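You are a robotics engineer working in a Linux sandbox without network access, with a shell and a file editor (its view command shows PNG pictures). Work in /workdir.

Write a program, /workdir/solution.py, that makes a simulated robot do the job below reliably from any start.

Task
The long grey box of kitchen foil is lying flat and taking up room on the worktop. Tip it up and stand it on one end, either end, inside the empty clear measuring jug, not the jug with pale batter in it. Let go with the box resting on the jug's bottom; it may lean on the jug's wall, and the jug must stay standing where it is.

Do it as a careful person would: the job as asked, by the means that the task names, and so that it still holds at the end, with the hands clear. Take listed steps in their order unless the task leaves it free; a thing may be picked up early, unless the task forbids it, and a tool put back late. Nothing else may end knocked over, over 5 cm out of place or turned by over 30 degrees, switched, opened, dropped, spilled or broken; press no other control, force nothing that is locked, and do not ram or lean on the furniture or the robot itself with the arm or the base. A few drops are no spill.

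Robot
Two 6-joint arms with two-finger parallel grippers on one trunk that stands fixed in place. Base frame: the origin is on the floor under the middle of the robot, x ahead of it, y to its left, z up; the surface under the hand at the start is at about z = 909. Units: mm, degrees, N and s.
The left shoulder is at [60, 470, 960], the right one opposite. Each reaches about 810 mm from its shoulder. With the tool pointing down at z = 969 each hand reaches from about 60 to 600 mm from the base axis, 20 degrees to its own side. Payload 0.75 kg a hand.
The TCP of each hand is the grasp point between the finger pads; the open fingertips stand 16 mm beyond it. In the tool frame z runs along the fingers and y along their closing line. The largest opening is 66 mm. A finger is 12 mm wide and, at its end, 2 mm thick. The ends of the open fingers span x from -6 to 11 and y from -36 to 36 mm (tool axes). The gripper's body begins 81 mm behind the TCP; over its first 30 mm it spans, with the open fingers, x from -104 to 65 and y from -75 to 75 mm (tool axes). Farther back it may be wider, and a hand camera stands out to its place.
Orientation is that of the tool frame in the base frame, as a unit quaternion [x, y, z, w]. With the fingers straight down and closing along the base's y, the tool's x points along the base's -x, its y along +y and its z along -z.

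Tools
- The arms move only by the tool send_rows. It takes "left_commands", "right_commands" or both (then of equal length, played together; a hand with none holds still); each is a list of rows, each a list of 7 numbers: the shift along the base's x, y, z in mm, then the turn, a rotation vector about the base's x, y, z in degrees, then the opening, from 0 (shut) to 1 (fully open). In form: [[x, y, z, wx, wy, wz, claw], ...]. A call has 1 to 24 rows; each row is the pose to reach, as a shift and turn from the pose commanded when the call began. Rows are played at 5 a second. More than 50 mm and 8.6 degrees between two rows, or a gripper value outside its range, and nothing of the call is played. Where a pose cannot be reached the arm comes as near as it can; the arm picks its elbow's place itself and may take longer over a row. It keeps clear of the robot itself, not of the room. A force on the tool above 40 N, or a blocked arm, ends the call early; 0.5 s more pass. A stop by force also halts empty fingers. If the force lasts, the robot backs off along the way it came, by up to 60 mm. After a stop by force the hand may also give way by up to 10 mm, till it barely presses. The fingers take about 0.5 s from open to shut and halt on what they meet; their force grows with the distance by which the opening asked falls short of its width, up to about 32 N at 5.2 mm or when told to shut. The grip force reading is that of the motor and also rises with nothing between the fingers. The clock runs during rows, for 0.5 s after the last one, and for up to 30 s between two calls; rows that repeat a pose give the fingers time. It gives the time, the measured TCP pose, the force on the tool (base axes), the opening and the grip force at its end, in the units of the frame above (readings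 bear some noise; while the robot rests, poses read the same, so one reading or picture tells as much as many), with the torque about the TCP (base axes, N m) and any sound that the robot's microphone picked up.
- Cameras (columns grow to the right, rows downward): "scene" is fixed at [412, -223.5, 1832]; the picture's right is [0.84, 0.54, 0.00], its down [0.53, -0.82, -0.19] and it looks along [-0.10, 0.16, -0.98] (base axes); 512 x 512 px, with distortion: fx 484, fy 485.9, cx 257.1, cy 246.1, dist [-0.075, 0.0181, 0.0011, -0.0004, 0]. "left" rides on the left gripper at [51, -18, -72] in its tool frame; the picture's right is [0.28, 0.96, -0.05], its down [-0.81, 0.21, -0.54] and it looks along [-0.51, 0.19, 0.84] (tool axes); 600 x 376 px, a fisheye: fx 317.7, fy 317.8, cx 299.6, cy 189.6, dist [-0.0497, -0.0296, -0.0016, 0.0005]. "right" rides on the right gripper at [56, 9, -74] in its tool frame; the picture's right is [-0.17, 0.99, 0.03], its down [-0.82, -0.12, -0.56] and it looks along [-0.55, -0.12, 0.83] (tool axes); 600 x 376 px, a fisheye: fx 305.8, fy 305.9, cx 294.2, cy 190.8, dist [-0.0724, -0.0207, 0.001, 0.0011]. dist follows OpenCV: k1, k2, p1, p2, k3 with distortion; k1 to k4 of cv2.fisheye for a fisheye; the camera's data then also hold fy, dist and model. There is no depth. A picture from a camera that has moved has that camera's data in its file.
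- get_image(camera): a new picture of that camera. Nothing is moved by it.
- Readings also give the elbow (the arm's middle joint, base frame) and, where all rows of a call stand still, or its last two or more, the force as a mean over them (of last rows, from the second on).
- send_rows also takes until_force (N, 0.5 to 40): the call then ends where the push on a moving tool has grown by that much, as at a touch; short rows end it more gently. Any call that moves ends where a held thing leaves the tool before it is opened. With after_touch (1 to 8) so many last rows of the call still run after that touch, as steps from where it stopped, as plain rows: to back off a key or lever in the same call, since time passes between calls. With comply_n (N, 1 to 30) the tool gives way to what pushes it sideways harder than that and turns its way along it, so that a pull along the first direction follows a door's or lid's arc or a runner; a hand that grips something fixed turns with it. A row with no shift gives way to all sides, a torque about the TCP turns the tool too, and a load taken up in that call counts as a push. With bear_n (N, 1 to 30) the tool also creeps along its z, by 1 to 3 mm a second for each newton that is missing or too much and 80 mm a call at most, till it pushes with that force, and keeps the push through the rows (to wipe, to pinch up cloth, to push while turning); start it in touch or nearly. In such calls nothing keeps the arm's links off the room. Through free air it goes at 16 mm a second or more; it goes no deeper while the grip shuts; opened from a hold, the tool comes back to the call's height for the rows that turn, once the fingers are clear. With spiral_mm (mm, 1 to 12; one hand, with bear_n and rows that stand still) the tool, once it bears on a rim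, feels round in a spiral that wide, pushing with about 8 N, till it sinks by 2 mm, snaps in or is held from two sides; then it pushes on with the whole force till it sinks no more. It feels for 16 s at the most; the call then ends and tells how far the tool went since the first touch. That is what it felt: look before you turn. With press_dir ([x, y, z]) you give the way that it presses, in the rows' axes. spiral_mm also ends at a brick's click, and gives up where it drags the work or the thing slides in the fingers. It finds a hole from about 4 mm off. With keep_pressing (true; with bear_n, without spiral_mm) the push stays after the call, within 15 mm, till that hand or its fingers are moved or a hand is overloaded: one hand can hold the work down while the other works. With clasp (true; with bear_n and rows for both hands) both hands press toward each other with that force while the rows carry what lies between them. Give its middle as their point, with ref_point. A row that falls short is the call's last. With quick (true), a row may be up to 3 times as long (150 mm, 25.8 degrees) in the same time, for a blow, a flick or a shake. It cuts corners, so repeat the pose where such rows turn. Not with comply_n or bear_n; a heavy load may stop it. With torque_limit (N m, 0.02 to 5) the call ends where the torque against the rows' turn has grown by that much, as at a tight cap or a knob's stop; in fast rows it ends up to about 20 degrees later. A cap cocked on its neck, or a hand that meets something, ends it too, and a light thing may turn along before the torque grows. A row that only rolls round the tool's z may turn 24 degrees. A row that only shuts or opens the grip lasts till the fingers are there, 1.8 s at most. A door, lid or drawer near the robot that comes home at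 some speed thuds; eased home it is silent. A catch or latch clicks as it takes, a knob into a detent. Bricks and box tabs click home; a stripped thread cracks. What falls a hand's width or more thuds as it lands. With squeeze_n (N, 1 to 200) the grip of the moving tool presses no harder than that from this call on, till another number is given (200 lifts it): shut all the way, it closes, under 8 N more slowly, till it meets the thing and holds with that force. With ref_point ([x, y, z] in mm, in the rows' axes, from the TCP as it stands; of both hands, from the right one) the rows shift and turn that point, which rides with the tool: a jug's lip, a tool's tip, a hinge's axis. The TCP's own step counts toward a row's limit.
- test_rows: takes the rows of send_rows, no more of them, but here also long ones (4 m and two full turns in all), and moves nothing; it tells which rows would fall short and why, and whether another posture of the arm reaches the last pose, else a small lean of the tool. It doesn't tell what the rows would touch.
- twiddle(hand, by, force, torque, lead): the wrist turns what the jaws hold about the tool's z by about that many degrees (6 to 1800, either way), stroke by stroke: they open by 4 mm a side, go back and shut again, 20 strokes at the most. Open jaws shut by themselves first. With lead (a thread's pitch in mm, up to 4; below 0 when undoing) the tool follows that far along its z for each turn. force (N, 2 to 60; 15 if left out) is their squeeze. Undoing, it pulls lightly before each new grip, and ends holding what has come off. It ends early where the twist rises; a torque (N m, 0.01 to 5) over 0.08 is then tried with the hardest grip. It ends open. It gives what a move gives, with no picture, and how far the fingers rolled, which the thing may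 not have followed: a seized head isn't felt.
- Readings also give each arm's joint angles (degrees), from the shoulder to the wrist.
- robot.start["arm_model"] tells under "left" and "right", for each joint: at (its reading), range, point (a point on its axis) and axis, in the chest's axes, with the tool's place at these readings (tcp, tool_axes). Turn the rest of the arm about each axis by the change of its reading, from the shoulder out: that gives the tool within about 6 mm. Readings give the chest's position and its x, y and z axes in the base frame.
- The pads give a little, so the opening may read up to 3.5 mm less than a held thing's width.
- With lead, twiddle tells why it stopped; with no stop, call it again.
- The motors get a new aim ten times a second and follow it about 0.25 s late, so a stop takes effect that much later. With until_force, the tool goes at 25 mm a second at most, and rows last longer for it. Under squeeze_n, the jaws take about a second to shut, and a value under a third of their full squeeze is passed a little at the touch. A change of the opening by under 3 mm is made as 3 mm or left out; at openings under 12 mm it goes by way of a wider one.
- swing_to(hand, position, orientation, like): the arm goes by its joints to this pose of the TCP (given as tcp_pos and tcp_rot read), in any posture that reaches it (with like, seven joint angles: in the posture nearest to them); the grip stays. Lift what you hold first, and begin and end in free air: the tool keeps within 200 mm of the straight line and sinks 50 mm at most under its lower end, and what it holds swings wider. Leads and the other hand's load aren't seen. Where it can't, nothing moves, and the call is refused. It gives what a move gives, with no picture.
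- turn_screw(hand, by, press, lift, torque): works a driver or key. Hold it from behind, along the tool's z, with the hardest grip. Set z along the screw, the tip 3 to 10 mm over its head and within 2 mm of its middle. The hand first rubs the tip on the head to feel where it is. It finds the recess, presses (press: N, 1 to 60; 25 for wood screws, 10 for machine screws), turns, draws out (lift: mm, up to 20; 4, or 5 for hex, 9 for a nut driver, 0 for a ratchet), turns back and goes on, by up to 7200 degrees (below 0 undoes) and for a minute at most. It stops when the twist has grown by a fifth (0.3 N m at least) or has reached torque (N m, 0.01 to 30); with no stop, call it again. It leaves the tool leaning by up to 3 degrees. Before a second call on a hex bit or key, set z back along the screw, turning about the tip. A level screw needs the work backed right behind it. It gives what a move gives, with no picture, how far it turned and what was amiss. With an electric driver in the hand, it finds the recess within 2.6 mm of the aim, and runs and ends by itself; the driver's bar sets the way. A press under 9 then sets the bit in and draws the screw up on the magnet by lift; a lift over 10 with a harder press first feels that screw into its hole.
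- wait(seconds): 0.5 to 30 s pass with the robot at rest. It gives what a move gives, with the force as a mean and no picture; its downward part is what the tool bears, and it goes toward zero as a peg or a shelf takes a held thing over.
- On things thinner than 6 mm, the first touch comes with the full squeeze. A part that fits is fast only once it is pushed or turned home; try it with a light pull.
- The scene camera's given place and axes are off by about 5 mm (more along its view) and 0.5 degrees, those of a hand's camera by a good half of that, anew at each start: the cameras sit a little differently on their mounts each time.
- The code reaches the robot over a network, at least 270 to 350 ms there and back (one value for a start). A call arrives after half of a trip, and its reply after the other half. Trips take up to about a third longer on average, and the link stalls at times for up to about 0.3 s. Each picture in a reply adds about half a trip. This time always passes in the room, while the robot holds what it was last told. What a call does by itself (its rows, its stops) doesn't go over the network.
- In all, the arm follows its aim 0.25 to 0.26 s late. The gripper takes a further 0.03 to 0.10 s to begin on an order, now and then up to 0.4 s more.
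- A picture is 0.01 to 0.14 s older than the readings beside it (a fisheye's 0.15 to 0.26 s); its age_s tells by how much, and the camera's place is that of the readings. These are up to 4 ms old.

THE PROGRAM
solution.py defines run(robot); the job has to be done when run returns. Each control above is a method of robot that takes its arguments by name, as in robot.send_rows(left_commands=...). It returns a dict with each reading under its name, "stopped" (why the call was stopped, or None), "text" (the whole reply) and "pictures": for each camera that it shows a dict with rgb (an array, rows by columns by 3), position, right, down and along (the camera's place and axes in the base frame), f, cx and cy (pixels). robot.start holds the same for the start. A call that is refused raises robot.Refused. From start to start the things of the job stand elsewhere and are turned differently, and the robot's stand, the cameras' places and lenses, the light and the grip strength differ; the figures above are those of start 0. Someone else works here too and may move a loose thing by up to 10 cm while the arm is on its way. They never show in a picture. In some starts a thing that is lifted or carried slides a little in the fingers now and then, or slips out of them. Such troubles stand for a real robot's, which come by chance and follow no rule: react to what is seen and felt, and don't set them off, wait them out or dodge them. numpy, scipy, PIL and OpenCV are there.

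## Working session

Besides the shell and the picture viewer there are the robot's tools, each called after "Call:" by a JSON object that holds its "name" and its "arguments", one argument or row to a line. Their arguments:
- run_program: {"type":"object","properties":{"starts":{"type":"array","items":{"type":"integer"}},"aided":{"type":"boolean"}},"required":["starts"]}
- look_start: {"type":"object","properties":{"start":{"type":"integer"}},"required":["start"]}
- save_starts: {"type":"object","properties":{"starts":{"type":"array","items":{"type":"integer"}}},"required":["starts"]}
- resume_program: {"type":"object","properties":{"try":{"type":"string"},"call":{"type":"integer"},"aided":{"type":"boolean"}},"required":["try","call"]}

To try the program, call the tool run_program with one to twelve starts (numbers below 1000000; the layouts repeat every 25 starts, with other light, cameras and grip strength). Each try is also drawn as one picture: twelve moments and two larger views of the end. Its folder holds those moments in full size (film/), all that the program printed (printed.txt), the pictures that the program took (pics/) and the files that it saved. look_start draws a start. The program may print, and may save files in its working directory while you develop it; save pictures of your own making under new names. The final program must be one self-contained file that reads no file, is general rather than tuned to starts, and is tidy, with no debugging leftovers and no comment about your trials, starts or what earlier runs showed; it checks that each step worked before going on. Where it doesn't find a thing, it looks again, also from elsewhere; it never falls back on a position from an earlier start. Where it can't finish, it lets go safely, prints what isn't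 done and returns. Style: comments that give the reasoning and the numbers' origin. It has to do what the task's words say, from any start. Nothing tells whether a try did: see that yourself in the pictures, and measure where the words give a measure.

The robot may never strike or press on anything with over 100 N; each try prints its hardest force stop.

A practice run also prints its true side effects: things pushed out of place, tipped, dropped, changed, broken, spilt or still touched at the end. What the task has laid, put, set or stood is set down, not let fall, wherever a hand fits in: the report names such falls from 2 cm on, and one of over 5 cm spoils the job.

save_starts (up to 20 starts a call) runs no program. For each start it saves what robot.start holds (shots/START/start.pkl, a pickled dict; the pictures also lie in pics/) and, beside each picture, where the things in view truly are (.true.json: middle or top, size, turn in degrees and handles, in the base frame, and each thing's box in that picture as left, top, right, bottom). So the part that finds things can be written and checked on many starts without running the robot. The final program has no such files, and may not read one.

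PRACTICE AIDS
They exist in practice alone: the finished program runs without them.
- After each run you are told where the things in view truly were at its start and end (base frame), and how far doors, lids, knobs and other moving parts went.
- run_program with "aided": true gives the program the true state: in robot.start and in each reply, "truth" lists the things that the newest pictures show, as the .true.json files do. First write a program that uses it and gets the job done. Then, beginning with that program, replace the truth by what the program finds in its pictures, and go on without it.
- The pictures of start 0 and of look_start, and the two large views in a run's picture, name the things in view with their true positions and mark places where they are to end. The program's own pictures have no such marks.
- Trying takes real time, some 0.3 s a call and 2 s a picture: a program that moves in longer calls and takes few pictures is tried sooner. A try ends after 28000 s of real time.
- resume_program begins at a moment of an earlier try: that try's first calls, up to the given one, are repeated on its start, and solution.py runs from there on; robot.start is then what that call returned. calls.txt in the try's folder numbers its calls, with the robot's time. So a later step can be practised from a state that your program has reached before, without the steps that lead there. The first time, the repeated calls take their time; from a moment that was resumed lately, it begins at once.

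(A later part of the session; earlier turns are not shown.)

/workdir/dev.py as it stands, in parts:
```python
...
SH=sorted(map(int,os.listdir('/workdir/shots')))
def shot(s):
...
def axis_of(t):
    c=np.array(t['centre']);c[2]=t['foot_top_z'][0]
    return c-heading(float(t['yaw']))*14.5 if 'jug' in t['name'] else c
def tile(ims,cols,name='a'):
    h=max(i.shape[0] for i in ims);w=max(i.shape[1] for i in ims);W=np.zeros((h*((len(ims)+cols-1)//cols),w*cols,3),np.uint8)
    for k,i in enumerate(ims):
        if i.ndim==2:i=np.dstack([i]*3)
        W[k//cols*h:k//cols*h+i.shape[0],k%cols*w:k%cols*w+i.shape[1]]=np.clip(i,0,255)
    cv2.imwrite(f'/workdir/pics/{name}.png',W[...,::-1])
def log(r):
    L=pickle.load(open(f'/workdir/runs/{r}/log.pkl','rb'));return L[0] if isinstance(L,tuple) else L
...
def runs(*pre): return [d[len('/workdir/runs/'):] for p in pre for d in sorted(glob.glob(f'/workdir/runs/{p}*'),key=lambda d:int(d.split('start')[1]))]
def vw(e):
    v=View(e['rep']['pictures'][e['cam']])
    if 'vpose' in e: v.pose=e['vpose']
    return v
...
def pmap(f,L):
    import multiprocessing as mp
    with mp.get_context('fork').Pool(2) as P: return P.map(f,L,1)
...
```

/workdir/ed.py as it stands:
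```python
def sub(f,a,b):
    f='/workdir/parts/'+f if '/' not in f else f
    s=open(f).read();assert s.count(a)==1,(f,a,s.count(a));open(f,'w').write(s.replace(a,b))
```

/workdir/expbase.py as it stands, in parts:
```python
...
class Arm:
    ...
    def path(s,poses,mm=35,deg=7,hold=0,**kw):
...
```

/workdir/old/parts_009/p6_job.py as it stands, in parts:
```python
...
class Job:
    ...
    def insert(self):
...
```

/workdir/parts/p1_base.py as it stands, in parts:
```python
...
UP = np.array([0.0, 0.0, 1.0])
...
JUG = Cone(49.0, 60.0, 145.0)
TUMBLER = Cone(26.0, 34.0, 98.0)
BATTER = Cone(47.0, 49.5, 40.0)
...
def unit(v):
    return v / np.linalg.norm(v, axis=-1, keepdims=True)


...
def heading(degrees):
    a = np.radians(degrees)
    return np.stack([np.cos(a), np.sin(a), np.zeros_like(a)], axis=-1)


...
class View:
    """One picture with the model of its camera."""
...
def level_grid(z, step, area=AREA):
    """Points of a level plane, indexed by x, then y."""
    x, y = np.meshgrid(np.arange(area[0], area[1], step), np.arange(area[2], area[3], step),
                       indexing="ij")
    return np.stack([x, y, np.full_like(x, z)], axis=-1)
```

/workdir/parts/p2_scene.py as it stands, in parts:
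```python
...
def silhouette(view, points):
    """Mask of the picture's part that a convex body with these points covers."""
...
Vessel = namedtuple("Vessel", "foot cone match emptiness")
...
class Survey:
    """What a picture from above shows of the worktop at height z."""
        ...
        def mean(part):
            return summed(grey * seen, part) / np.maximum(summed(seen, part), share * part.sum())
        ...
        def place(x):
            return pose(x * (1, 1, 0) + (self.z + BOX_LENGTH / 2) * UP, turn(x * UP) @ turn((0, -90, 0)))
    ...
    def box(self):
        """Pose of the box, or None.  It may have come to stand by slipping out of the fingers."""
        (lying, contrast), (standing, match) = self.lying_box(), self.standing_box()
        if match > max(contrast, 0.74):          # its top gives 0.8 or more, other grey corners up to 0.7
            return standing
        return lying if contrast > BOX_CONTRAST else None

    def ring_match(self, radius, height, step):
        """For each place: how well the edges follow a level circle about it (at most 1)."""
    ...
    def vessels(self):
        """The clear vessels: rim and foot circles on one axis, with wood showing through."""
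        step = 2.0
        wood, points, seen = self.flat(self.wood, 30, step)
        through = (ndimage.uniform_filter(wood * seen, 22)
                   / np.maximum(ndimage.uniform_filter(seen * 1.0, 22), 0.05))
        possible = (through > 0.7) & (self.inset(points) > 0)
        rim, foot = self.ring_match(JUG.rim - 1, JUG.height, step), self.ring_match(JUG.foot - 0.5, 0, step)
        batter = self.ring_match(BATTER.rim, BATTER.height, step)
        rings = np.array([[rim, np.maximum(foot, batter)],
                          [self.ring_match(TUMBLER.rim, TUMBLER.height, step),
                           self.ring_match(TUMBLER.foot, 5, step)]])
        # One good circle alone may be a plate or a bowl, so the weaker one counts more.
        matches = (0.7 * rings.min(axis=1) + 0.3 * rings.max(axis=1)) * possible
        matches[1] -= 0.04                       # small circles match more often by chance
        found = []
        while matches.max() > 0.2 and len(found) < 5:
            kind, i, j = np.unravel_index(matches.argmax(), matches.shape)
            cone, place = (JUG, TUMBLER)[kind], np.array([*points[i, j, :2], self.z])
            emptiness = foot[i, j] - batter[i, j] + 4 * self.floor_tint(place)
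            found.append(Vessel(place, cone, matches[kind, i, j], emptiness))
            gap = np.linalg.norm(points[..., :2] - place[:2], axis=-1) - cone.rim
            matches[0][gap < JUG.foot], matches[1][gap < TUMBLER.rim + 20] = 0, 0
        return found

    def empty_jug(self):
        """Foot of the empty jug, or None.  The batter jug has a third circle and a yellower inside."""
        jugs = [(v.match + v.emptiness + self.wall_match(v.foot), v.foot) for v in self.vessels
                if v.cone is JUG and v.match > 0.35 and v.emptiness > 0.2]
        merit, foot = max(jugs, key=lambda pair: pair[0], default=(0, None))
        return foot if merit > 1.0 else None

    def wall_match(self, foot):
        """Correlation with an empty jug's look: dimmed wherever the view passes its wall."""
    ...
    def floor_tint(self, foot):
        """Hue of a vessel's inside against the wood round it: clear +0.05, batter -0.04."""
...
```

```bash
cd /workdir; cat > t26.py <<'E'
from dev import *
L=log('018_start79')
ims=[]
for e in L:
    if e['kind']=='pic' and e['cam']=='scene':
        v=vw(e);s=Survey(v,910)
        print([ (x.foot[:2],'J' if x.cone is JUG else 'T',round(float(x.match),2),round(float(x.emptiness),2),round(s.wall_match(x.foot),2)) for x in s.vessels], s.empty_jug())
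        if not ims: ims=[cv2.resize(v.rgb,None,fx=2,fy=2,interpolation=cv2.INTER_CUBIC),cv2.resize(np.dstack([s.wood*255.,s.bare*255.,s.grey*255]),None,fx=2,fy=2,interpolation=0)]
tile(ims,2)
E
python t26.py
```

```text
[(array([440., 150.]), 'J', 0.63, -0.14, np.float64(0.64)), (array([652., -64.]), 'T', 0.53, -0.05, np.float64(-0.21)), (array([ 650., -254.]), 'J', 0.52, -0.54, np.float64(0.14)), (array([540., 366.]), 'J', 0.46, 0.68, np.float64(-0.15)), (array([ 630., -416.]), 'J', 0.23, 0.38, np.float64(-0.09))] None
[(array([440., 150.]), 'J', 0.63, -0.13, np.float64(0.64)), (array([652., -64.]), 'T', 0.52, -0.06, np.float64(-0.2)), (array([ 650., -254.]), 'J', 0.52, -0.54, np.float64(0.14)), (array([540., 366.]), 'J', 0.45, 0.69, np.float64(-0.14)), (array([ 630., -416.]), 'J', 0.25, 0.42, np.float64(-0.09))] [540. 366. 910.]
[(array([440., 150.]), 'J', 0.62, -0.12, np.float64(0.64)), (array([ 650., -254.]), 'J', 0.51, -0.52, np.float64(0.15)), (array([652., -64.]), 'T', 0.51, -0.05, np.float64(-0.2)), (array([540., 366.]), 'J', 0.45, 0.68, np.float64(-0.13)), (array([ 630., -416.]), 'J', 0.24, 0.41, np.float64(-0.09))] [540. 366. 910.]
[(array([440., 150.]), 'J', 0.63, -0.12, np.float64(0.64)), (array([652., -64.]), 'T', 0.53, -0.04, np.float64(-0.2)), (array([ 650., -254.]), 'J', 0.52, -0.53, np.float64(0.15)), (array([540., 366.]), 'J', 0.45, 0.68, np.float64(-0.13)), (array([ 630., -416.]), 'J', 0.23, 0.4, np.float64(-0.09))] None
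[(array([440., 150.]), 'J', 0.63, -0.1, np.float64(0.64)), (array([652., -64.]), 'T', 0.53, -0.03, np.float64(-0.2)), (array([ 650., -254.]), 'J', 0.51, -0.53, np.float64(0.15)), (array([540., 366.]), 'J', 0.44, 0.69, np.float64(-0.13)), (array([ 630., -416.]), 'J', 0.22, 0.39, np.float64(-0.09))] None
[(array([440., 150.]), 'J', 0.63, -0.11, np.float64(0.64)), (array([652., -64.]), 'T', 0.53, -0.05, np.float64(-0.2)), (array([ 650., -254.]), 'J', 0.52, -0.52, np.float64(0.14)), (array([540., 366.]), 'J', 0.44, 0.69, np.float64(-0.14)), (array([ 630., -416.]), 'J', 0.23, 0.42, np.float64(-0.09))] None
[(array([440., 150.]), 'J', 0.63, -0.11, np.float64(0.64)), (array([ 650., -254.]), 'J', 0.52, -0.53, np.float64(0.14)), (array([652., -64.]), 'T', 0.52, -0.04, np.float64(-0.2)), (array([540., 366.]), 'J', 0.44, 0.69, np.float64(-0.14)), (array([ 630., -416.]), 'J', 0.24, 0.44, np.float64(-0.09))] None
[(array([440., 150.]), 'J', 0.63, -0.12, np.float64(0.63)), (array([652., -64.]), 'T', 0.52, -0.02, np.float64(-0.2)), (array([ 650., -254.]), 'J', 0.52, -0.53, np.float64(0.14)), (array([540., 366.]), 'J', 0.45, 0.68, np.float64(-0.14)), (array([ 630., -416.]), 'J', 0.24, 0.42, np.float64(-0.09))] None
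[(array([440., 150.]), 'J', 0.64, -0.11, np.float64(0.63)), (array([652., -64.]), 'T', 0.54, -0.05, np.float64(-0.2)), (array([ 648., -254.]), 'J', 0.5, -0.53, np.float64(0.15)), (array([540., 366.]), 'J', 0.44, 0.68, np.float64(-0.14)), (array([ 630., -418.]), 'J', 0.24, 0.4, np.float64(-0.11))] None
[(array([440., 150.]), 'J', 0.63, -0.1, np.float64(0.63)), (array([ 650., -254.]), 'J', 0.52, -0.53, np.float64(0.14)), (array([652., -64.]), 'T', 0.49, -0.08, np.float64(-0.27)), (array([540., 366.]), 'J', 0.44, 0.68, np.float64(-0.13)), (array([442., -24.]), 'T', 0.24, 0.04, np.float64(-0.04))] None
[(array([440., 150.]), 'J', 0.63, -0.1, np.float64(0.63)), (array([ 650., -254.]), 'J', 0.51, -0.51, np.float64(0.14)), (array([652., -64.]), 'T', 0.5, -0.1, np.float64(-0.27)), (array([540., 368.]), 'J', 0.44, 0.7, np.float64(-0.14)), (array([ 630., -418.]), 'J', 0.23, 0.41, np.float64(-0.1))] [540. 368. 910.]
[(array([440., 150.]), 'J', 0.64, -0.1, np.float64(0.63)), (array([ 650., -254.]), 'J', 0.52, -0.54, np.float64(0.14)), (array([652., -64.]), 'T', 0.49, -0.09, np.float64(-0.27)), (array([540., 366.]), 'J', 0.44, 0.7, np.float64(-0.14)), (array([ 630., -416.]), 'J', 0.24, 0.43, np.float64(-0.08))] [540. 366. 910.]
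[(array([440., 150.]), 'J', 0.64, -0.1, np.float64(0.63)), (array([ 650., -254.]), 'J', 0.52, -0.52, np.float64(0.14)), (array([652., -64.]), 'T', 0.5, -0.07, np.float64(-0.27)), (array([540., 366.]), 'J', 0.43, 0.69, np.float64(-0.14)), (array([442., -24.]), 'T', 0.24, 0.04, np.float64(-0.04))] None
[(array([440., 150.]), 'J', 0.63, -0.09, np.float64(0.64)), (array([ 650., -254.]), 'J', 0.53, -0.53, np.float64(0.14)), (array([652., -64.]), 'T', 0.49, -0.09, np.float64(-0.27)), (array([540., 366.]), 'J', 0.44, 0.69, np.float64(-0.13)), (array([ 630., -418.]), 'J', 0.24, 0.42, np.float64(-0.1))] None
[(array([444., 148.]), 'J', 0.63, 0.34, np.float64(0.77)), (array([ 650., -254.]), 'J', 0.52, -0.53, np.float64(0.14)), (array([652., -64.]), 'T', 0.5, -0.06, np.float64(-0.27)), (array([540., 366.]), 'J', 0.44, 0.68, np.float64(-0.14)), (array([ 630., -416.]), 'J', 0.24, 0.43, np.float64(-0.09))] [444. 148. 910.]
[(array([440., 150.]), 'J', 0.62, -0.1, np.float64(0.63)), (array([ 650., -254.]), 'J', 0.5, -0.43, np.float64(-0.06)), (array([652., -64.]), 'T', 0.46, -0.09, np.float64(-0.19)), (array([540., 366.]), 'J', 0.41, 0.68, np.float64(-0.14)), (array([ 630., -416.]), 'J', 0.23, 0.42, np.float64(-0.1))] None
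[(array([652., -64.]), 'T', 0.52, -0.07, np.float64(-0.2)), (array([ 650., -254.]), 'J', 0.52, -0.55, np.float64(0.15)), (array([440., 150.]), 'J', 0.51, 0.35, np.float64(0.33)), (array([530., 364.]), 'J', 0.45, 0.46, np.float64(-0.2)), (array([ 630., -416.]), 'J', 0.24, 0.43, np.float64(-0.09))] [440. 150. 910.]
```

View /workdir/pics/a.png

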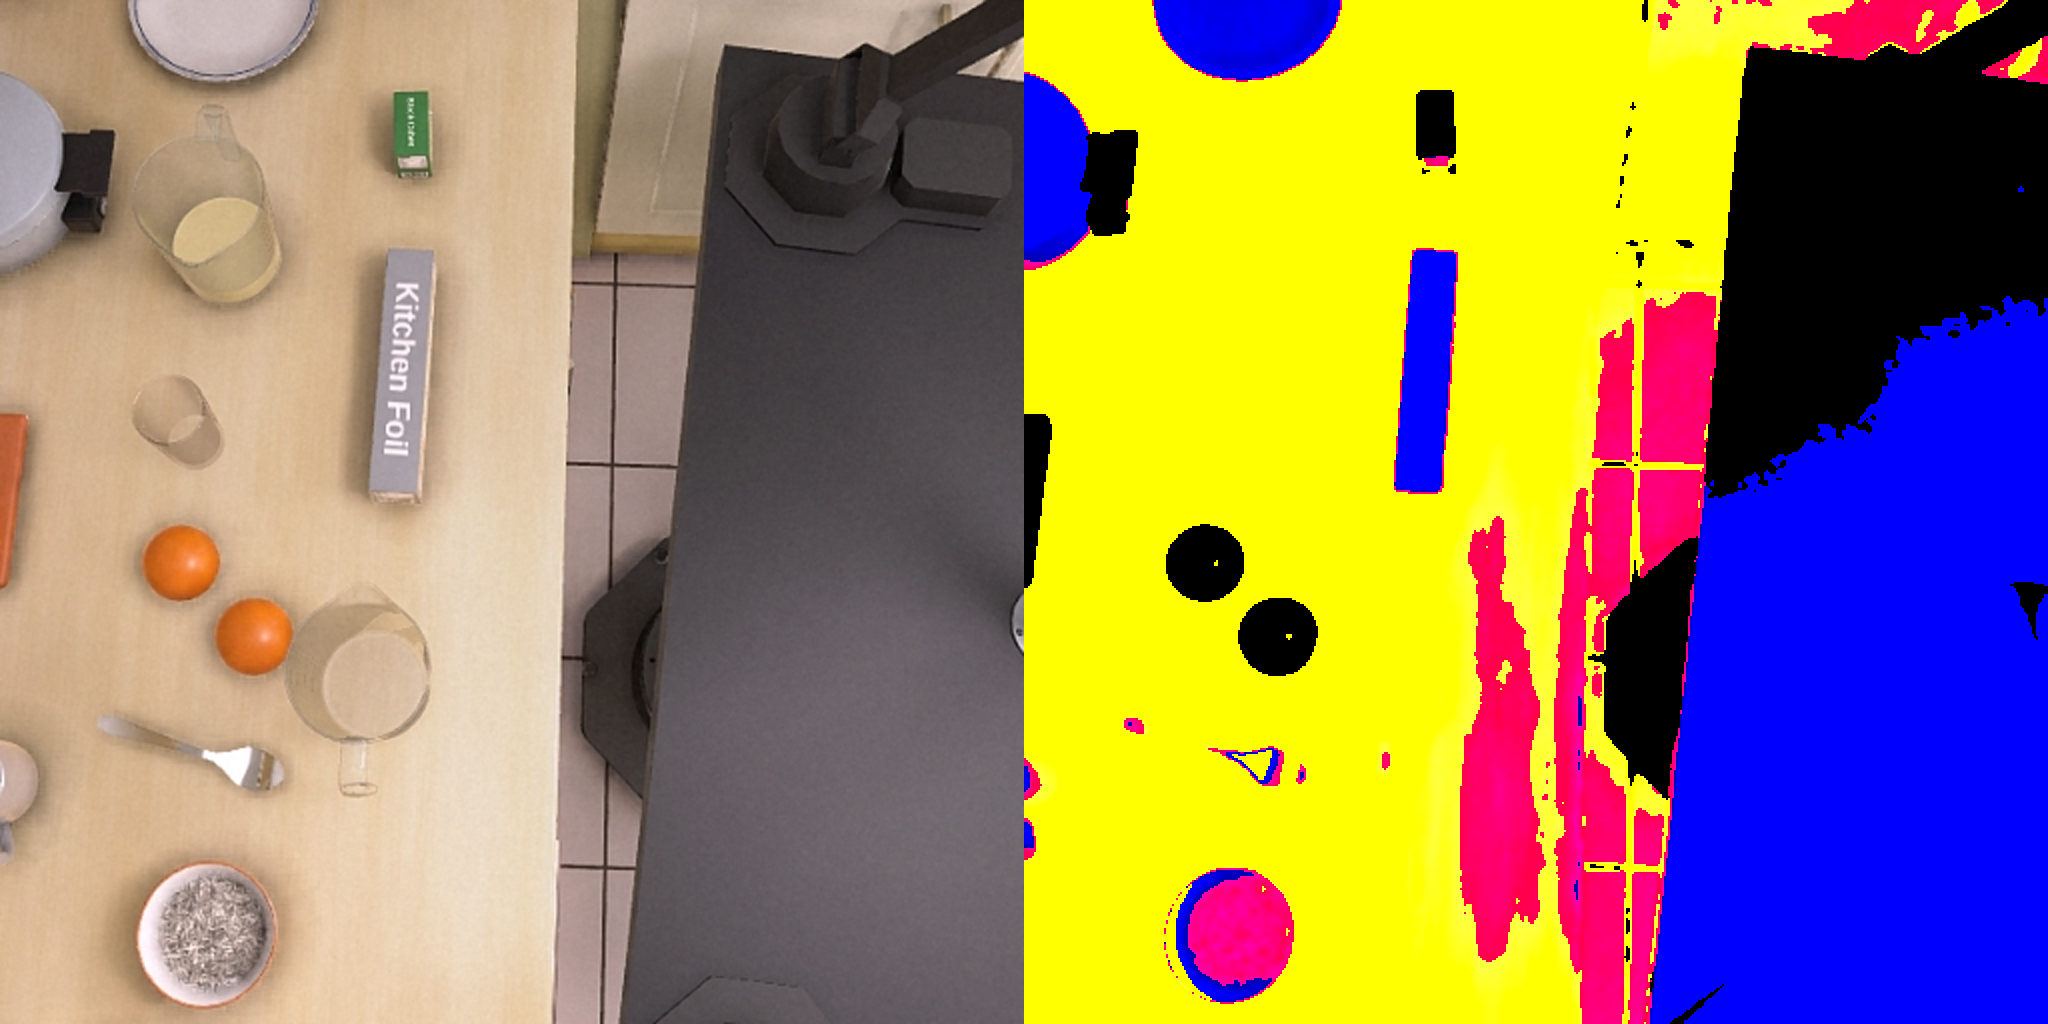

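Call:
{"name": "save_starts", "arguments": {
  "starts": [75,76,77,78,79,80,81,82,83,84,85,86,87,88,89,90,91,92,93,94]
}}

```text
shots/75: start.pkl, pics/000_scene.true.json, pics/000_right.true.json, pics/000_left.true.json
shots/76: start.pkl, pics/000_scene.true.json, pics/000_right.true.json, pics/000_left.true.json
shots/77: start.pkl, pics/000_scene.true.json, pics/000_right.true.json, pics/000_left.true.json
shots/78: start.pkl, pics/000_scene.true.json, pics/000_right.true.json, pics/000_left.true.json
shots/79: start.pkl, pics/000_scene.true.json, pics/000_right.true.json, pics/000_left.true.json
shots/80: start.pkl, pics/000_scene.true.json, pics/000_right.true.json, pics/000_left.true.json
shots/81: start.pkl, pics/000_scene.true.json, pics/000_right.true.json, pics/000_left.true.json
shots/82: start.pkl, pics/000_scene.true.json, pics/000_right.true.json, pics/000_left.true.json
shots/83: start.pkl, pics/000_scene.true.json, pics/000_right.true.json, pics/000_left.true.json
shots/84: start.pkl, pics/000_scene.true.json, pics/000_right.true.json, pics/000_left.true.json
shots/85: start.pkl, pics/000_scene.true.json, pics/000_right.true.json, pics/000_left.true.json
shots/86: start.pkl, pics/000_scene.true.json, pics/000_right.true.json, pics/000_left.true.json
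shots/87: start.pkl, pics/000_scene.true.json, pics/000_right.true.json, pics/000_left.true.json
shots/88: start.pkl, pics/000_scene.true.json, pics/000_right.true.json, pics/000_left.true.json
shots/89: start.pkl, pics/000_scene.true.json, pics/000_right.true.json, pics/000_left.true.json
shots/90: start.pkl, pics/000_scene.true.json, pics/000_right.true.json, pics/000_left.true.json
shots/91: start.pkl, pics/000_scene.true.json, pics/000_right.true.json, pics/000_left.true.json
shots/92: start.pkl, pics/000_scene.true.json, pics/000_right.true.json, pics/000_left.true.json
shots/93: start.pkl, pics/000_scene.true.json, pics/000_right.true.json, pics/000_left.true.json
shots/94: start.pkl, pics/000_scene.true.json, pics/000_right.true.json, pics/000_left.true.json
```

Call:
{"name": "save_starts", "arguments": {
  "starts": [100,101,102,103,104,105,106,107,108,109,110,111,112,113,114,115,116,117,118,119]
}}

```text
shots/100: start.pkl, pics/000_scene.true.json, pics/000_right.true.json, pics/000_left.true.json
shots/101: start.pkl, pics/000_scene.true.json, pics/000_right.true.json, pics/000_left.true.json
shots/102: start.pkl, pics/000_scene.true.json, pics/000_right.true.json, pics/000_left.true.json
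shots/103: start.pkl, pics/000_scene.true.json, pics/000_right.true.json, pics/000_left.true.json
shots/104: start.pkl, pics/000_scene.true.json, pics/000_right.true.json, pics/000_left.true.json
shots/105: start.pkl, pics/000_scene.true.json, pics/000_right.true.json, pics/000_left.true.json
shots/106: start.pkl, pics/000_scene.true.json, pics/000_right.true.json, pics/000_left.true.json
shots/107: start.pkl, pics/000_scene.true.json, pics/000_right.true.json, pics/000_left.true.json
shots/108: start.pkl, pics/000_scene.true.json, pics/000_right.true.json, pics/000_left.true.json
shots/109: start.pkl, pics/000_scene.true.json, pics/000_right.true.json, pics/000_left.true.json
shots/110: start.pkl, pics/000_scene.true.json, pics/000_right.true.json, pics/000_left.true.json
shots/111: start.pkl, pics/000_scene.true.json, pics/000_right.true.json, pics/000_left.true.json
shots/112: start.pkl, pics/000_scene.true.json, pics/000_right.true.json, pics/000_left.true.json
shots/113: start.pkl, pics/000_scene.true.json, pics/000_right.true.json, pics/000_left.true.json
shots/114: start.pkl, pics/000_scene.true.json, pics/000_right.true.json, pics/000_left.true.json
shots/115: start.pkl, pics/000_scene.true.json, pics/000_right.true.json, pics/000_left.true.json
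shots/116: start.pkl, pics/000_scene.true.json, pics/000_right.true.json, pics/000_left.true.json
shots/117: start.pkl, pics/000_scene.true.json, pics/000_right.true.json, pics/000_left.true.json
shots/118: start.pkl, pics/000_scene.true.json, pics/000_right.true.json, pics/000_left.true.json
shots/119: start.pkl, pics/000_scene.true.json, pics/000_right.true.json, pics/000_left.true.json
```

```bash
cd /workdir && cat > t27.py <<'E'
# features of all jug-like vessels in all scene pictures
from dev import *
def items():
    out=[('s',s) for s in SH]
    out+=[('r',r) for r in runs('008','009','011','012','013','016','017','018') if os.path.exists(f'runs/{r}/log.pkl')]
    return out
def get(it):
    if it[0]=='s':
        d,T=shot(it[1]);return View(d['pictures']['scene']),T,it[1]
    s=int(it[1].split('start')[1]);T=shot(s%25)[1]
    try: e=next(e for e in log(it[1]) if e['kind']=='pic' and e['cam']=='scene')
    except Exception: return None,None,s
    return vw(e),T,s
def label(foot,T):
    for n,l in(('measuring jug','E'),('batter jug','B')):
        if n in T and np.linalg.norm((axis_of(T[n])-foot)[:2])<25: return l
    return 'o'
def f(it):
    v,T,s=get(it)
    if v is None: return []
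    S=Survey(v,910);j=S.empty_jug();b=S.box()
    eb=None if b is None else np.linalg.norm(b[:2,3]-T['kitchen foil box']['centre'][:2])
    return [(it,label(x.foot,T),x.foot[:2],x.match,x.emptiness-4*S.floor_tint(x.foot),S.floor_tint(x.foot),S.wall_match(x.foot),None if j is None else label(j,T),eb) for x in S.vessels if x.cone is JUG]
if __name__=='__main__':
    R=sum(pmap(f,items()),[]);pickle.dump(R,open('/tmp/t27.pkl','wb'))
    for l in 'EBo':
        A=np.array([r[3:7] for r in R if r[1]==l and r[3]>0.3]);print(l,len(A))
        with np.printoptions(precision=3): print(np.percentile(A,[0,2,10,50,90,98,100],axis=0).T)
    print('wrong',sorted({(str(r[0][1]),r[7]) for r in R if r[7]!='E'},key=str))
    print('box',sorted({(str(r[0][1]),r[8]) for r in R if r[8] is None or r[8]>20},key=str))
E
time python t27.py
```

```text
E 171
[[ 0.319  0.471  0.572  0.715  0.824  0.847  0.862]
 [-0.209  0.164  0.339  0.503  0.629  0.667  0.709]
 [-0.001  0.009  0.014  0.051  0.067  0.08   0.096]
 [ 0.206  0.323  0.49   0.669  0.794  0.847  0.86 ]]
B 167
[[ 0.303  0.346  0.412  0.585  0.768  0.813  0.84 ]
 [-0.449 -0.435 -0.379 -0.267 -0.055  0.133  0.14 ]
 [-0.124 -0.1   -0.083 -0.038  0.015  0.032  0.068]
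 [-0.307 -0.186  0.026  0.539  0.732  0.799  0.818]]
o 36
[[ 0.312  0.313  0.333  0.393  0.445  0.467  0.484]
 [-0.392 -0.371 -0.283 -0.17  -0.073  0.067  0.093]
 [-0.079 -0.076  0.022  0.115  0.141  0.149  0.155]
 [-0.164 -0.157 -0.025  0.125  0.239  0.303  0.331]]
wrong [('018_start79', None), ('103', None), ('108', None), ('79', 'o')]
box [('65', np.float64(23.021728866442675))]
real	1m26.060s
user	2m41.596s
sys	0m8.574s
```

```bash
cd /workdir && python - <<'E'
import pickle,numpy as np
R=pickle.load(open('/tmp/t27.pkl','rb'))
def p(r): print(r[0][1],r[1],r[2],*['%.2f'%x for x in r[3:7]])
print('match, foot-batter, tint, wall')
for r in sorted([r for r in R if r[1]=='E'],key=lambda r:r[3]+r[4]+4*r[5]+r[6])[:12]:p(r)
print()
for r in sorted([r for r in R if r[1]=='B'],key=lambda r:-(r[4]+4*r[5]))[:14]:p(r)
print()
for r in sorted([r for r in R if r[1]=='o'],key=lambda r:-(r[3]+r[4]+4*r[5]+r[6]))[:8]:p(r)
print()
for r in R:
    if r[0][1] in (103,108):p(r)
E
cat > t28.py <<'E'
from t27 import *
ims=[]
for s in map(int,sys.argv[1:]):
    v,T,_=get(('s',s));ims.append(v.rgb)
tile(ims,3)
E
python t28.py 103 108 65
```

```text
match, foot-batter, tint, wall
108 E [462. 138.] 0.28 0.34 0.01 0.09
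103 E [422.  38.] 0.32 0.15 0.02 0.39
79 E [440. 150.] 0.57 -0.20 0.04 0.53
018_start79 E [440. 150.] 0.63 -0.21 0.02 0.64
112 E [474. 124.] 0.47 0.35 0.02 0.30
63 E [438.  48.] 0.45 0.36 0.01 0.35
84 E [484. 136.] 0.47 0.37 0.02 0.44
90 E [498.  74.] 0.47 0.42 0.06 0.28
81 E [466.  80.] 0.65 0.34 0.05 0.23
82 E [462.  76.] 0.66 0.46 0.04 0.21
30 E [518. 114.] 0.52 0.37 0.02 0.53
87 E [474. 126.] 0.53 0.48 0.01 0.48

011_start17 B [ 622. -430.] 0.38 0.14 0.02 0.58
012_start17 B [ 622. -430.] 0.38 0.14 0.02 0.58
009_start17 B [ 622. -430.] 0.38 0.14 0.02 0.58
77 B [ 598. -414.] 0.41 0.07 0.03 0.28
92 B [ 626. -452.] 0.48 0.13 0.02 -0.31
13 B [ 608. -370.] 0.48 0.10 0.01 0.62
018_start13 B [ 608. -372.] 0.49 0.13 -0.00 0.73
009_start13 B [ 608. -372.] 0.49 0.13 -0.00 0.73
017_start13 B [ 608. -372.] 0.49 0.13 -0.00 0.73
117 B [ 628. -448.] 0.55 -0.09 0.03 0.39
88 B [ 590. -354.] 0.63 -0.25 0.07 0.33
17 B [ 622. -424.] 0.37 -0.07 0.02 0.46
31 B [ 592. -362.] 0.54 -0.23 0.05 0.51
017_start37 B [ 648. -290.] 0.77 -0.17 0.03 0.60

79 o [538. 366.] 0.41 0.06 0.15 0.05
19 o [670. 178.] 0.39 -0.15 0.13 0.29
117 o [716. 120.] 0.34 -0.08 0.16 0.14
009_start14 o [656. 198.] 0.36 -0.12 0.13 0.24
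94 o [680. 184.] 0.45 -0.03 0.12 0.11
66 o [708. 134.] 0.45 -0.17 0.13 0.19
018_start79 o [540. 366.] 0.46 0.09 0.15 -0.15
012_start19 o [670. 176.] 0.38 -0.18 0.13 0.22

103 B [ 592. -366.] 0.39 -0.14 -0.03 -0.19
103 E [422.  38.] 0.32 0.15 0.02 0.39
108 B [ 654. -262.] 0.36 -0.39 -0.05 0.21
108 E [462. 138.] 0.28 0.34 0.01 0.09
```

View /workdir/pics/a.png

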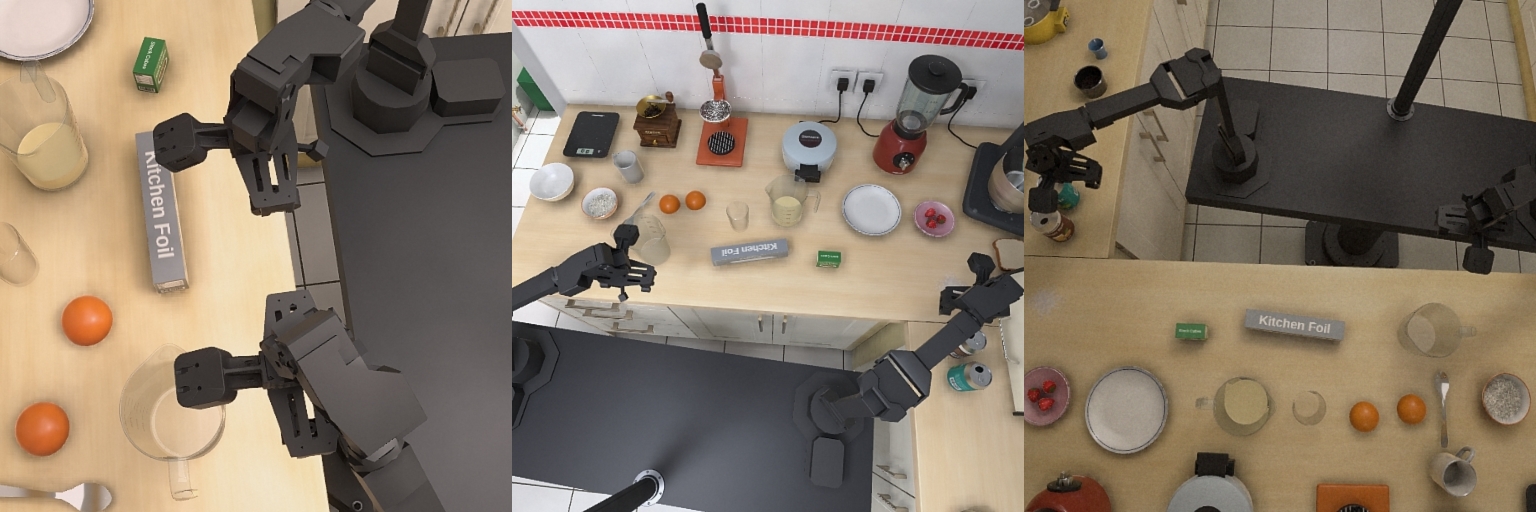

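```bash
cd /workdir && cat > t29.py <<'E'
from t27 import *
def feats(S,x,rim,foot,bat,points):
    d=np.linalg.norm(points[...,:2]-x.foot[:2],axis=-1)
    o=[x.match]
    n=d<1;o.append((foot[n]-bat[n]).max())
    n=d<9;o.append((rim+foot)[n].max()-(rim+bat)[n].max())
    o.append(S.floor_tint(x.foot));o.append(S.wall_match(x.foot))
    circle = heading(np.arange(0, 360, 10.0));v=S.view
    floor, mouth,top = x.foot + circle * JUG.foot, x.foot + circle * JUG.rim + UP * JUG.height,x.foot + circle * (BATTER.rim-5) + UP * BATTER.height
    whole = silhouette(v, np.concatenate([floor, mouth]));B=silhouette(v,top);BB=silhouette(v,np.concatenate([floor,x.foot + circle * (BATTER.rim+4) + UP * BATTER.height]))
    rest=whole&~BB&S.wood
    for c in (S.blue,S.green,S.light):
        o.append(np.median(c[B])-np.median(c[rest]) if B.any() and rest.any() else 0)
    o.append(np.std((v.light-cv2.GaussianBlur(v.light,(0,0),2))[B]) if B.any() else 0)
    return o
def f(it):
    v,T,s=get(it)
    if v is None: return []
    S=Survey(v,910);step=2.
    rim, foot = S.ring_match(JUG.rim - 1, JUG.height, step), S.ring_match(JUG.foot - 0.5, 0, step);bat=S.ring_match(BATTER.rim, BATTER.height, step)
    P=level_grid(940,step)
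    return [(it,label(x.foot,T),x.foot[:2],feats(S,x,rim,foot,bat,P),np.degrees(np.arccos(unit(v.eye-x.foot)[2]))) for x in S.vessels if x.cone is JUG and x.match>0.3]
R=sum(pmap(f,items()),[]);pickle.dump(R,open('/tmp/t29.pkl','wb'))
print('match, f-b, f-b nbhd, tint, wall, dblue,dgreen,dlight,tex')
for l in 'EBo':
    A=np.array([r[3] for r in R if r[1]==l]);print(l,len(A))
    with np.printoptions(precision=3): print(np.percentile(A,[0,2,10,50,90,98,100],axis=0).T)
E
time python t29.py
```

```text
match, f-b, f-b nbhd, tint, wall, dblue,dgreen,dlight,tex
E 171
[[ 0.319  0.471  0.572  0.715  0.824  0.847  0.862]
 [-0.209  0.164  0.339  0.503  0.629  0.667  0.709]
 [-0.054  0.106  0.229  0.354  0.53   0.596  0.667]
 [-0.001  0.009  0.014  0.051  0.067  0.08   0.096]
 [ 0.206  0.323  0.49   0.669  0.794  0.847  0.86 ]
 [ 0.002  0.01   0.026  0.068  0.107  0.142  0.19 ]
 [-0.06  -0.036 -0.031 -0.019 -0.007 -0.002  0.004]
 [-0.128 -0.051  0.006  0.098  0.177  0.205  0.217]
 [ 0.011  0.015  0.02   0.027  0.038  0.045  0.086]]
B 167
[[ 0.303  0.346  0.412  0.585  0.768  0.813  0.84 ]
 [-0.449 -0.435 -0.379 -0.267 -0.055  0.133  0.14 ]
 [-0.431 -0.403 -0.341 -0.231 -0.02   0.036  0.065]
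 [-0.124 -0.1   -0.083 -0.038  0.015  0.032  0.068]
 [-0.307 -0.186  0.026  0.539  0.732  0.799  0.818]
 [-0.088 -0.081 -0.064 -0.02   0.028  0.063  0.068]
 [-0.022 -0.015 -0.004  0.017  0.035  0.042  0.058]
 [-0.061 -0.026  0.047  0.177  0.245  0.284  0.295]
 [ 0.004  0.007  0.012  0.022  0.03   0.05   0.068]]
o 36
[[ 0.312  0.313  0.333  0.393  0.445  0.467  0.484]
 [-0.392 -0.371 -0.283 -0.17  -0.073  0.067  0.093]
 [-0.318 -0.307 -0.251 -0.157 -0.036  0.062  0.076]
 [-0.079 -0.076  0.022  0.115  0.141  0.149  0.155]
 [-0.164 -0.157 -0.025  0.125  0.239  0.303  0.331]
 [-0.27  -0.234 -0.016  0.186  0.303  0.316  0.316]
 [-0.031 -0.03  -0.024  0.001  0.007  0.016  0.02 ]
 [-0.127 -0.11  -0.083  0.013  0.195  0.29   0.296]
 [ 0.072  0.072  0.079  0.102  0.125  0.136  0.151]]
real	1m7.548s
user	2m1.318s
sys	0m11.569s
```

```bash
cd /workdir && python - <<'E'
import pickle,numpy as np
np.set_printoptions(precision=3,suppress=True,linewidth=200)
R=pickle.load(open('/tmp/t29.pkl','rb'))
R=[r for r in R if r[0][1] not in(103,108)]
F=np.array([r[3] for r in R]);L=np.array([r[1] for r in R]);ang=np.array([r[4] for r in R])
m,fb,fn,t,w,db,dg,dl,tex=F.T;t2=db/2-dg
tent=lambda t,c=.06:c-abs(t-c)
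def ev(n,x):
    print('%-34s'%n,'E',np.sort(x[L=='E'])[[0,1,2,5,10]],'B',np.sort(x[L=='B'])[::-1][[0,3,6,10]],'o',np.sort(x[L=='o'])[::-1][:3])
ev('t',t);ev('t2',t2);ev('t+t2',t+t2);ev('db/3-dg',db/3-dg);ev('fn',fn);ev('fn+4t',fn+4*t);ev('fn+4t2',fn+4*t2);ev('fn+8t2',fn+8*t2);ev('fn+4t2+4t',fn+4*t2+4*t)
ev('m+w',m+w)
for k in (4,6,8):
  ev(f'm+w+fn+{k}tent t',m+w+fn+k*tent(t));ev(f'm+w+fn+{k}tent t2',m+w+fn+k*tent(t2,.08));ev(f'm+w/2+fn+{k}tent t2',m+w/2+fn+k*tent(t2,.08))
for i in np.argsort(fn+8*t2+10*(L!='E'))[:6]:print(R[i][0][1],L[i],F[i],t2[i].round(3),ang[i].round())
for i in np.argsort(-(fn+8*t2)+10*(L!='B'))[:12]:print(R[i][0][1],L[i],F[i],t2[i].round(3),ang[i].round())
E
```

```text
t                                  E [-0.001  0.005  0.008  0.01   0.011] B [0.068 0.033 0.028 0.022] o [0.155 0.147 0.146]
t2                                 E [0.002 0.004 0.005 0.013 0.017] B [0.056 0.046 0.042 0.025] o [0.168 0.167 0.165]
t+t2                               E [0.005 0.016 0.016 0.024 0.03 ] B [0.113 0.074 0.059 0.043] o [0.314 0.308 0.302]
db/3-dg                            E [0.002 0.004 0.004 0.011 0.014] B [0.045 0.035 0.032 0.019] o [0.122 0.122 0.115]
fn                                 E [-0.054 -0.039  0.088  0.152  0.215] B [0.065 0.039 0.024 0.017] o [ 0.076  0.055 -0.016]
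fn+4t                              E [0.027 0.1   0.136 0.269 0.325] B [0.111 0.085 0.054 0.013] o [0.66  0.643 0.579]
fn+4t2                             E [0.234 0.239 0.246 0.322 0.369] B [0.211 0.09  0.088 0.054] o [0.749 0.701 0.556]
fn+8t2                             E [0.343 0.347 0.391 0.423 0.463] B [0.435 0.203 0.186 0.157] o [1.422 1.346 1.222]
fn+4t2+4t                          E [0.288 0.301 0.307 0.371 0.448] B [0.22  0.174 0.152 0.117] o [1.333 1.288 1.101]
m+w                                E [0.749 0.773 0.81  0.91  1.017] B [1.587 1.55  1.513 1.477] o [0.678 0.673 0.656]
m+w+fn+4tent t                     E [1.163 1.176 1.197 1.324 1.47 ] B [1.51  1.328 1.304 1.237] o [0.752 0.673 0.592]
m+w+fn+4tent t2                    E [1.135 1.173 1.227 1.372 1.5  ] B [1.688 1.403 1.374 1.309] o [0.719 0.714 0.713]
m+w/2+fn+4tent t2                  E [0.958 1.022 1.068 1.159 1.24 ] B [1.308 1.076 1.046 1.013] o [0.636 0.63  0.622]
m+w+fn+6tent t                     E [1.185 1.222 1.274 1.435 1.505] B [1.485 1.362 1.342 1.236] o [0.838 0.773 0.684]
m+w+fn+6tent t2                    E [1.144 1.217 1.29  1.466 1.529] B [1.8   1.466 1.42  1.363] o [0.838 0.828 0.813]
m+w/2+fn+6tent t2                  E [0.967 1.066 1.102 1.221 1.319] B [1.419 1.168 1.123 1.066] o [0.749 0.737 0.713]
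m+w+fn+8tent t                     E [1.208 1.268 1.351 1.492 1.574] B [1.46  1.418 1.346 1.235] o [0.924 0.873 0.775]
m+w+fn+8tent t2                    E [1.153 1.261 1.354 1.493 1.586] B [1.911 1.557 1.505 1.409] o [0.958 0.943 0.934]
m+w/2+fn+8tent t2                  E [0.976 1.11  1.137 1.261 1.367] B [1.531 1.259 1.208 1.104] o [0.869 0.851 0.82 ]
63 E [ 0.455  0.364  0.308  0.011  0.355  0.004 -0.002 -0.055  0.027] 0.004 26.0
89 E [ 0.686  0.549  0.297 -0.001  0.758  0.01  -0.001  0.112  0.031] 0.006 15.0
1 E [ 0.698  0.33   0.088  0.012  0.813  0.046 -0.015  0.161  0.029] 0.038 11.0
92 E [ 0.572  0.512  0.282  0.011  0.586  0.014 -0.008  0.09   0.028] 0.015 14.0
008_start1 E [ 0.704  0.339  0.093  0.014  0.809  0.047 -0.016  0.16   0.028] 0.04 11.0
91 E [ 0.637  0.46   0.221  0.012  0.653  0.033 -0.009  0.114  0.025] 0.025 13.0
36 B [ 0.716 -0.108 -0.012 -0.015  0.76   0.068 -0.022  0.253  0.01 ] 0.056 4.0
012_start36 B [ 0.741 -0.148 -0.053 -0.015  0.78   0.064 -0.015  0.287  0.01 ] 0.047 4.0
13 B [ 0.476  0.102  0.065  0.007  0.623  0.036 -0.005  0.191  0.024] 0.023 14.0
118 B [ 0.77  -0.027 -0.027 -0.012  0.816  0.043 -0.007  0.243  0.007] 0.029 3.0
17 B [ 0.37  -0.066 -0.011  0.018  0.462  0.037 -0.006  0.117  0.036] 0.025 11.0
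017_start37 B [ 0.775 -0.169 -0.18   0.028  0.596  0.063 -0.014  0.215  0.017] 0.046 6.0
012_start37 B [ 0.775 -0.169 -0.18   0.028  0.596  0.063 -0.014  0.214  0.017] 0.046 6.0
018_start37 B [ 0.775 -0.169 -0.18   0.028  0.596  0.063 -0.014  0.214  0.017] 0.046 6.0
117 B [ 0.549 -0.092 -0.063  0.029  0.389  0.03  -0.015  0.21   0.03 ] 0.03 17.0
009_start17 B [ 0.38   0.14   0.024  0.015  0.577  0.027 -0.003  0.206  0.03 ] 0.017 12.0
012_start17 B [ 0.38   0.14   0.024  0.015  0.577  0.027 -0.003  0.206  0.03 ] 0.017 12.0
011_start17 B [ 0.379  0.14   0.023  0.015  0.577  0.027 -0.003  0.206  0.03 ] 0.016 12.0
```

```bash
cd /workdir && python - <<'E'
import pickle,numpy as np
np.set_printoptions(precision=3,suppress=True,linewidth=200)
R=pickle.load(open('/tmp/t29.pkl','rb'))
R=[r for r in R if r[0][1] not in(103,108)]
F=np.array([r[3] for r in R]);L=np.array([r[1] for r in R]);I=np.array([str(r[0][1]) for r in R])
m,fb,fn,t,w,db,dg,dl,tex=F.T;t2=db/2-dg
for n,x in dict(old=fb+4*t,a=fn+4*t,a6=fn+6*t,b=fn+4*t2,c=fn+4*t+4*t2,d=fb+4*t+4*t2,e=fb/2+4*t+4*t2,t=4*t,f=fb/2+4*t).items():
    d=sorted((round(float(x[(I==i)&(L=='E')][0]-x[(I==i)&(L=='B')][0]),2),str(i)) for i in set(I) if ((I==i)&(L=='B')).any())
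    print(n,d[:5],'alone',[round(float(x[(I==i)&(L=='E')][0]),2) for i in set(I) if not((I==i)&(L=='B')).any()])
print(np.sort((m+w)[L=='B'])[:30])
for k in (0.5,1): print(np.sort((m+k*w)[L=='E'])[:8],np.sort((m+k*w)[L=='o'])[-8:])
print(np.c_[m,w,t,t2,tex][(L=='o')&(t<0.11)])
E
```

```text
old [(0.34, '77'), (0.36, '92'), (0.38, '79'), (0.4, '018_start79'), (0.57, '009_start17')] alone [0.67, 0.65, 0.8, 0.58, 0.65]
a [(0.27, '92'), (0.4, '1'), (0.4, '77'), (0.41, '89'), (0.43, '008_start1')] alone [0.61, 0.58, 0.75, 0.38, 0.58]
a6 [(0.26, '92'), (0.37, '89'), (0.44, '1'), (0.44, '77'), (0.47, '008_start1')] alone [0.74, 0.69, 0.88, 0.4, 0.69]
b [(0.42, '17'), (0.44, '92'), (0.46, '009_start17'), (0.46, '011_start17'), (0.46, '012_start17')] alone [0.64, 0.61, 0.77, 0.39, 0.61]
c [(0.41, '89'), (0.42, '92'), (0.56, '009_start17'), (0.56, '011_start17'), (0.56, '012_start17')] alone [0.92, 0.83, 1.03, 0.45, 0.83]
d [(0.51, '92'), (0.53, '77'), (0.62, '009_start17'), (0.62, '011_start17'), (0.62, '012_start17')] alone [0.98, 0.9, 1.08, 0.65, 0.9]
e [(0.32, '92'), (0.33, '88'), (0.36, '25'), (0.36, '89'), (0.39, '009_start17')] alone [0.78, 0.68, 0.81, 0.39, 0.68]
t [(-0.08, '89'), (-0.07, '88'), (-0.02, '92'), (0.01, '25'), (0.02, '114')] alone [0.28, 0.22, 0.26, 0.06, 0.22]
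f [(0.17, '92'), (0.22, '77'), (0.31, '25'), (0.32, '018_start79'), (0.33, '009_start17')] alone [0.47, 0.43, 0.53, 0.32, 0.43]
[0.17  0.211 0.23  0.252 0.281 0.305 0.317 0.354 0.39  0.411 0.417 0.417 0.442 0.447 0.448 0.448 0.463 0.467 0.495 0.499 0.511 0.523 0.553 0.573 0.591 0.607 0.61  0.639 0.642 0.643]
[0.608 0.622 0.632 0.69  0.755 0.759 0.767 0.77 ] [0.497 0.504 0.509 0.528 0.533 0.544 0.547 0.553]
[0.749 0.773 0.81  0.861 0.883 0.91  0.986 0.994] [0.599 0.599 0.617 0.641 0.644 0.656 0.673 0.678]
[[ 0.433  0.24   0.07  -0.016  0.092]
 [ 0.314  0.331 -0.036 -0.115  0.087]
 [ 0.34   0.15  -0.026  0.027  0.104]
 [ 0.443  0.055  0.074  0.022  0.126]
 [ 0.364  0.069  0.097  0.085  0.123]
 [ 0.365 -0.164  0.096  0.108  0.126]
 [ 0.312  0.238 -0.074 -0.145  0.105]
 [ 0.316  0.276 -0.079 -0.106  0.1  ]
 [ 0.419  0.104  0.073 -0.012  0.109]
 [ 0.419  0.103  0.073 -0.012  0.109]
 [ 0.437  0.219  0.077  0.011  0.092]
 [ 0.333  0.054  0.094  0.083  0.12 ]
 [ 0.333  0.054  0.094  0.083  0.12 ]
 [ 0.408  0.178  0.107  0.06   0.097]
 [ 0.333  0.054  0.094  0.083  0.12 ]]
```

```bash
cd /workdir && grep -l "spot_empty_jug\|floor_tint" t*.py; cat ed.py; cat > /tmp/e1.py <<'E'
import sys; sys.path.insert(0,'/workdir')
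from ed import sub
f='parts/p2_scene.py'
sub(f,'''            emptiness = foot[i, j] - batter[i, j] + 4 * self.floor_tint(place)
            found.append(Vessel(place, cone, matches[kind, i, j], emptiness))
            gap = np.linalg.norm(points[..., :2] - place[:2], axis=-1) - cone.rim
            matches[0][gap < JUG.foot], matches[1][gap < TUMBLER.rim + 20] = 0, 0
''','''            away = np.linalg.norm(points[..., :2] - place[:2], axis=-1)
            # From straight above, the foot's circle and the batter's are one: neither then wins.
            emptiness = (rim + foot)[away < 9].max() - (rim + batter)[away < 9].max()
            found.append(Vessel(place, cone, matches[kind, i, j], emptiness))
            matches[0][away < cone.rim + JUG.foot], matches[1][away < cone.rim + TUMBLER.rim + 20] = 0, 0
''')
E
cp -r parts old/parts_018; python /tmp/e1.py; cat > t30.py <<'E'
from t27 import *
def cone(v,foot,*rings):
    return silhouette(v,np.concatenate([foot+heading(np.arange(0,360,10.))*r+UP*h for r,h in rings]))
def tints(S,foot):
    v=S.view;B=cone(v,foot,(BATTER.rim-5,BATTER.height));BB=cone(v,foot,(JUG.foot,0),(BATTER.rim+4,BATTER.height));o=[]
    hue=S.blue/2-S.green
    for mg in (0,5,10,20,30):
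        rest=cone(v,foot,(JUG.foot+mg,0),(JUG.rim+mg,JUG.height))&~BB&S.wood
        o.append(np.median(hue[B])-np.mean(hue[rest]) if B.any() and rest.any() else 0)
    return o
def f(it):
    v,T,s=get(it)
    if v is None: return []
    S=Survey(v,910)
    return [(it,label(x.foot,T),x.foot[:2],[x.match,x.emptiness,S.wall_match(x.foot),S.floor_tint(x.foot)]+tints(S,x.foot)) for x in S.vessels if x.cone is JUG and x.match>0.3]
if __name__=='__main__':
  R=sum(pmap(f,items()),[]);pickle.dump(R,open('/tmp/t30.pkl','wb'))
  np.set_printoptions(precision=3)
  R=[r for r in R if r[0][1] not in(103,108)]
  F=np.array([r[3] for r in R]);L=np.array([r[1] for r in R]);I=np.array([str(r[0][1]) for r in R])
  for k in range(3,9):
    for g in (6,8):
      x=F[:,1]+g*F[:,k];d=sorted(round(float(x[(I==i)&(L=='E')][0]-x[(I==i)&(L=='B')][0]),2) for i in set(I) if ((I==i)&(L=='B')).any())
      print(k,g,'E',np.sort(x[L=='E'])[[0,1,2,5,10]],'B',np.sort(x[L=='B'])[::-1][[0,3,6,10]],d[:3])
    print('   tint E',np.percentile(F[L=='E',k],[0,10,50,90,100]),'B',np.percentile(F[L=='B',k],[0,10,50,90,100]),'o',np.percentile(F[L=='o',k],[0,10,50,90,100]))
E
python t30.py
```

```text
t15.py
t20.py
t27.py
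t29.py
def sub(f,a,b):
    f='/workdir/parts/'+f if '/' not in f else f
    s=open(f).read();assert s.count(a)==1,(f,a,s.count(a));open(f,'w').write(s.replace(a,b))
3 6 E [0.06  0.161 0.177 0.288 0.347] B [0.178 0.116 0.109 0.017] [0.26, 0.37, 0.44]
3 8 E [0.093 0.185 0.204 0.307 0.368] B [0.314 0.162 0.147 0.117] [0.25, 0.33, 0.47]
   tint E [-0.001  0.014  0.051  0.067  0.096] B [-0.124 -0.083 -0.038  0.015  0.068] o [-0.079  0.022  0.115  0.141  0.155]
4 6 E [0.306 0.317 0.33  0.359 0.421] B [0.241 0.138 0.094 0.076] [0.5, 0.52, 0.52]
4 8 E [0.34  0.341 0.379 0.413 0.474] B [0.326 0.204 0.159 0.117] [0.54, 0.54, 0.55]
   tint E [0.002 0.024 0.056 0.08  0.141] B [-0.095 -0.064 -0.034  0.018  0.045] o [-0.122 -0.004  0.067  0.126  0.133]
5 6 E [0.26  0.271 0.28  0.342 0.416] B [0.157 0.127 0.049 0.037] [0.49, 0.5, 0.52]
5 8 E [0.332 0.343 0.354 0.391 0.46 ] B [0.217 0.174 0.099 0.051] [0.54, 0.56, 0.56]
   tint E [0.004 0.02  0.05  0.071 0.121] B [-0.096 -0.065 -0.035  0.013  0.049] o [-0.094  0.035  0.088  0.14   0.148]
6 6 E [0.205 0.238 0.264 0.351 0.417] B [0.177 0.08  0.035 0.028] [0.45, 0.47, 0.52]
6 8 E [0.286 0.322 0.333 0.382 0.465] B [0.244 0.169 0.097 0.045] [0.5, 0.52, 0.53]
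   tint E [0.007 0.02  0.046 0.067 0.112] B [-0.098 -0.068 -0.035  0.01   0.052] o [-0.082  0.051  0.098  0.144  0.155]
7 6 E [0.137 0.187 0.251 0.326 0.391] B [0.167 0.098 0.05  0.033] [0.43, 0.45, 0.49]
7 8 E [0.196 0.268 0.306 0.359 0.427] B [0.231 0.153 0.103 0.059] [0.47, 0.47, 0.5]
   tint E [0.004 0.019 0.044 0.066 0.104] B [-0.101 -0.073 -0.036  0.006  0.055] o [-0.072  0.063  0.106  0.147  0.159]
8 6 E [0.096 0.159 0.24  0.262 0.388] B [0.168 0.111 0.074 0.036] [0.42, 0.43, 0.47]
8 8 E [0.141 0.23  0.272 0.301 0.419] B [0.232 0.158 0.108 0.091] [0.44, 0.45, 0.48]
   tint E [0.003 0.018 0.045 0.065 0.101] B [-0.103 -0.074 -0.038  0.008  0.057] o [-0.068  0.067  0.11   0.148  0.158]
```

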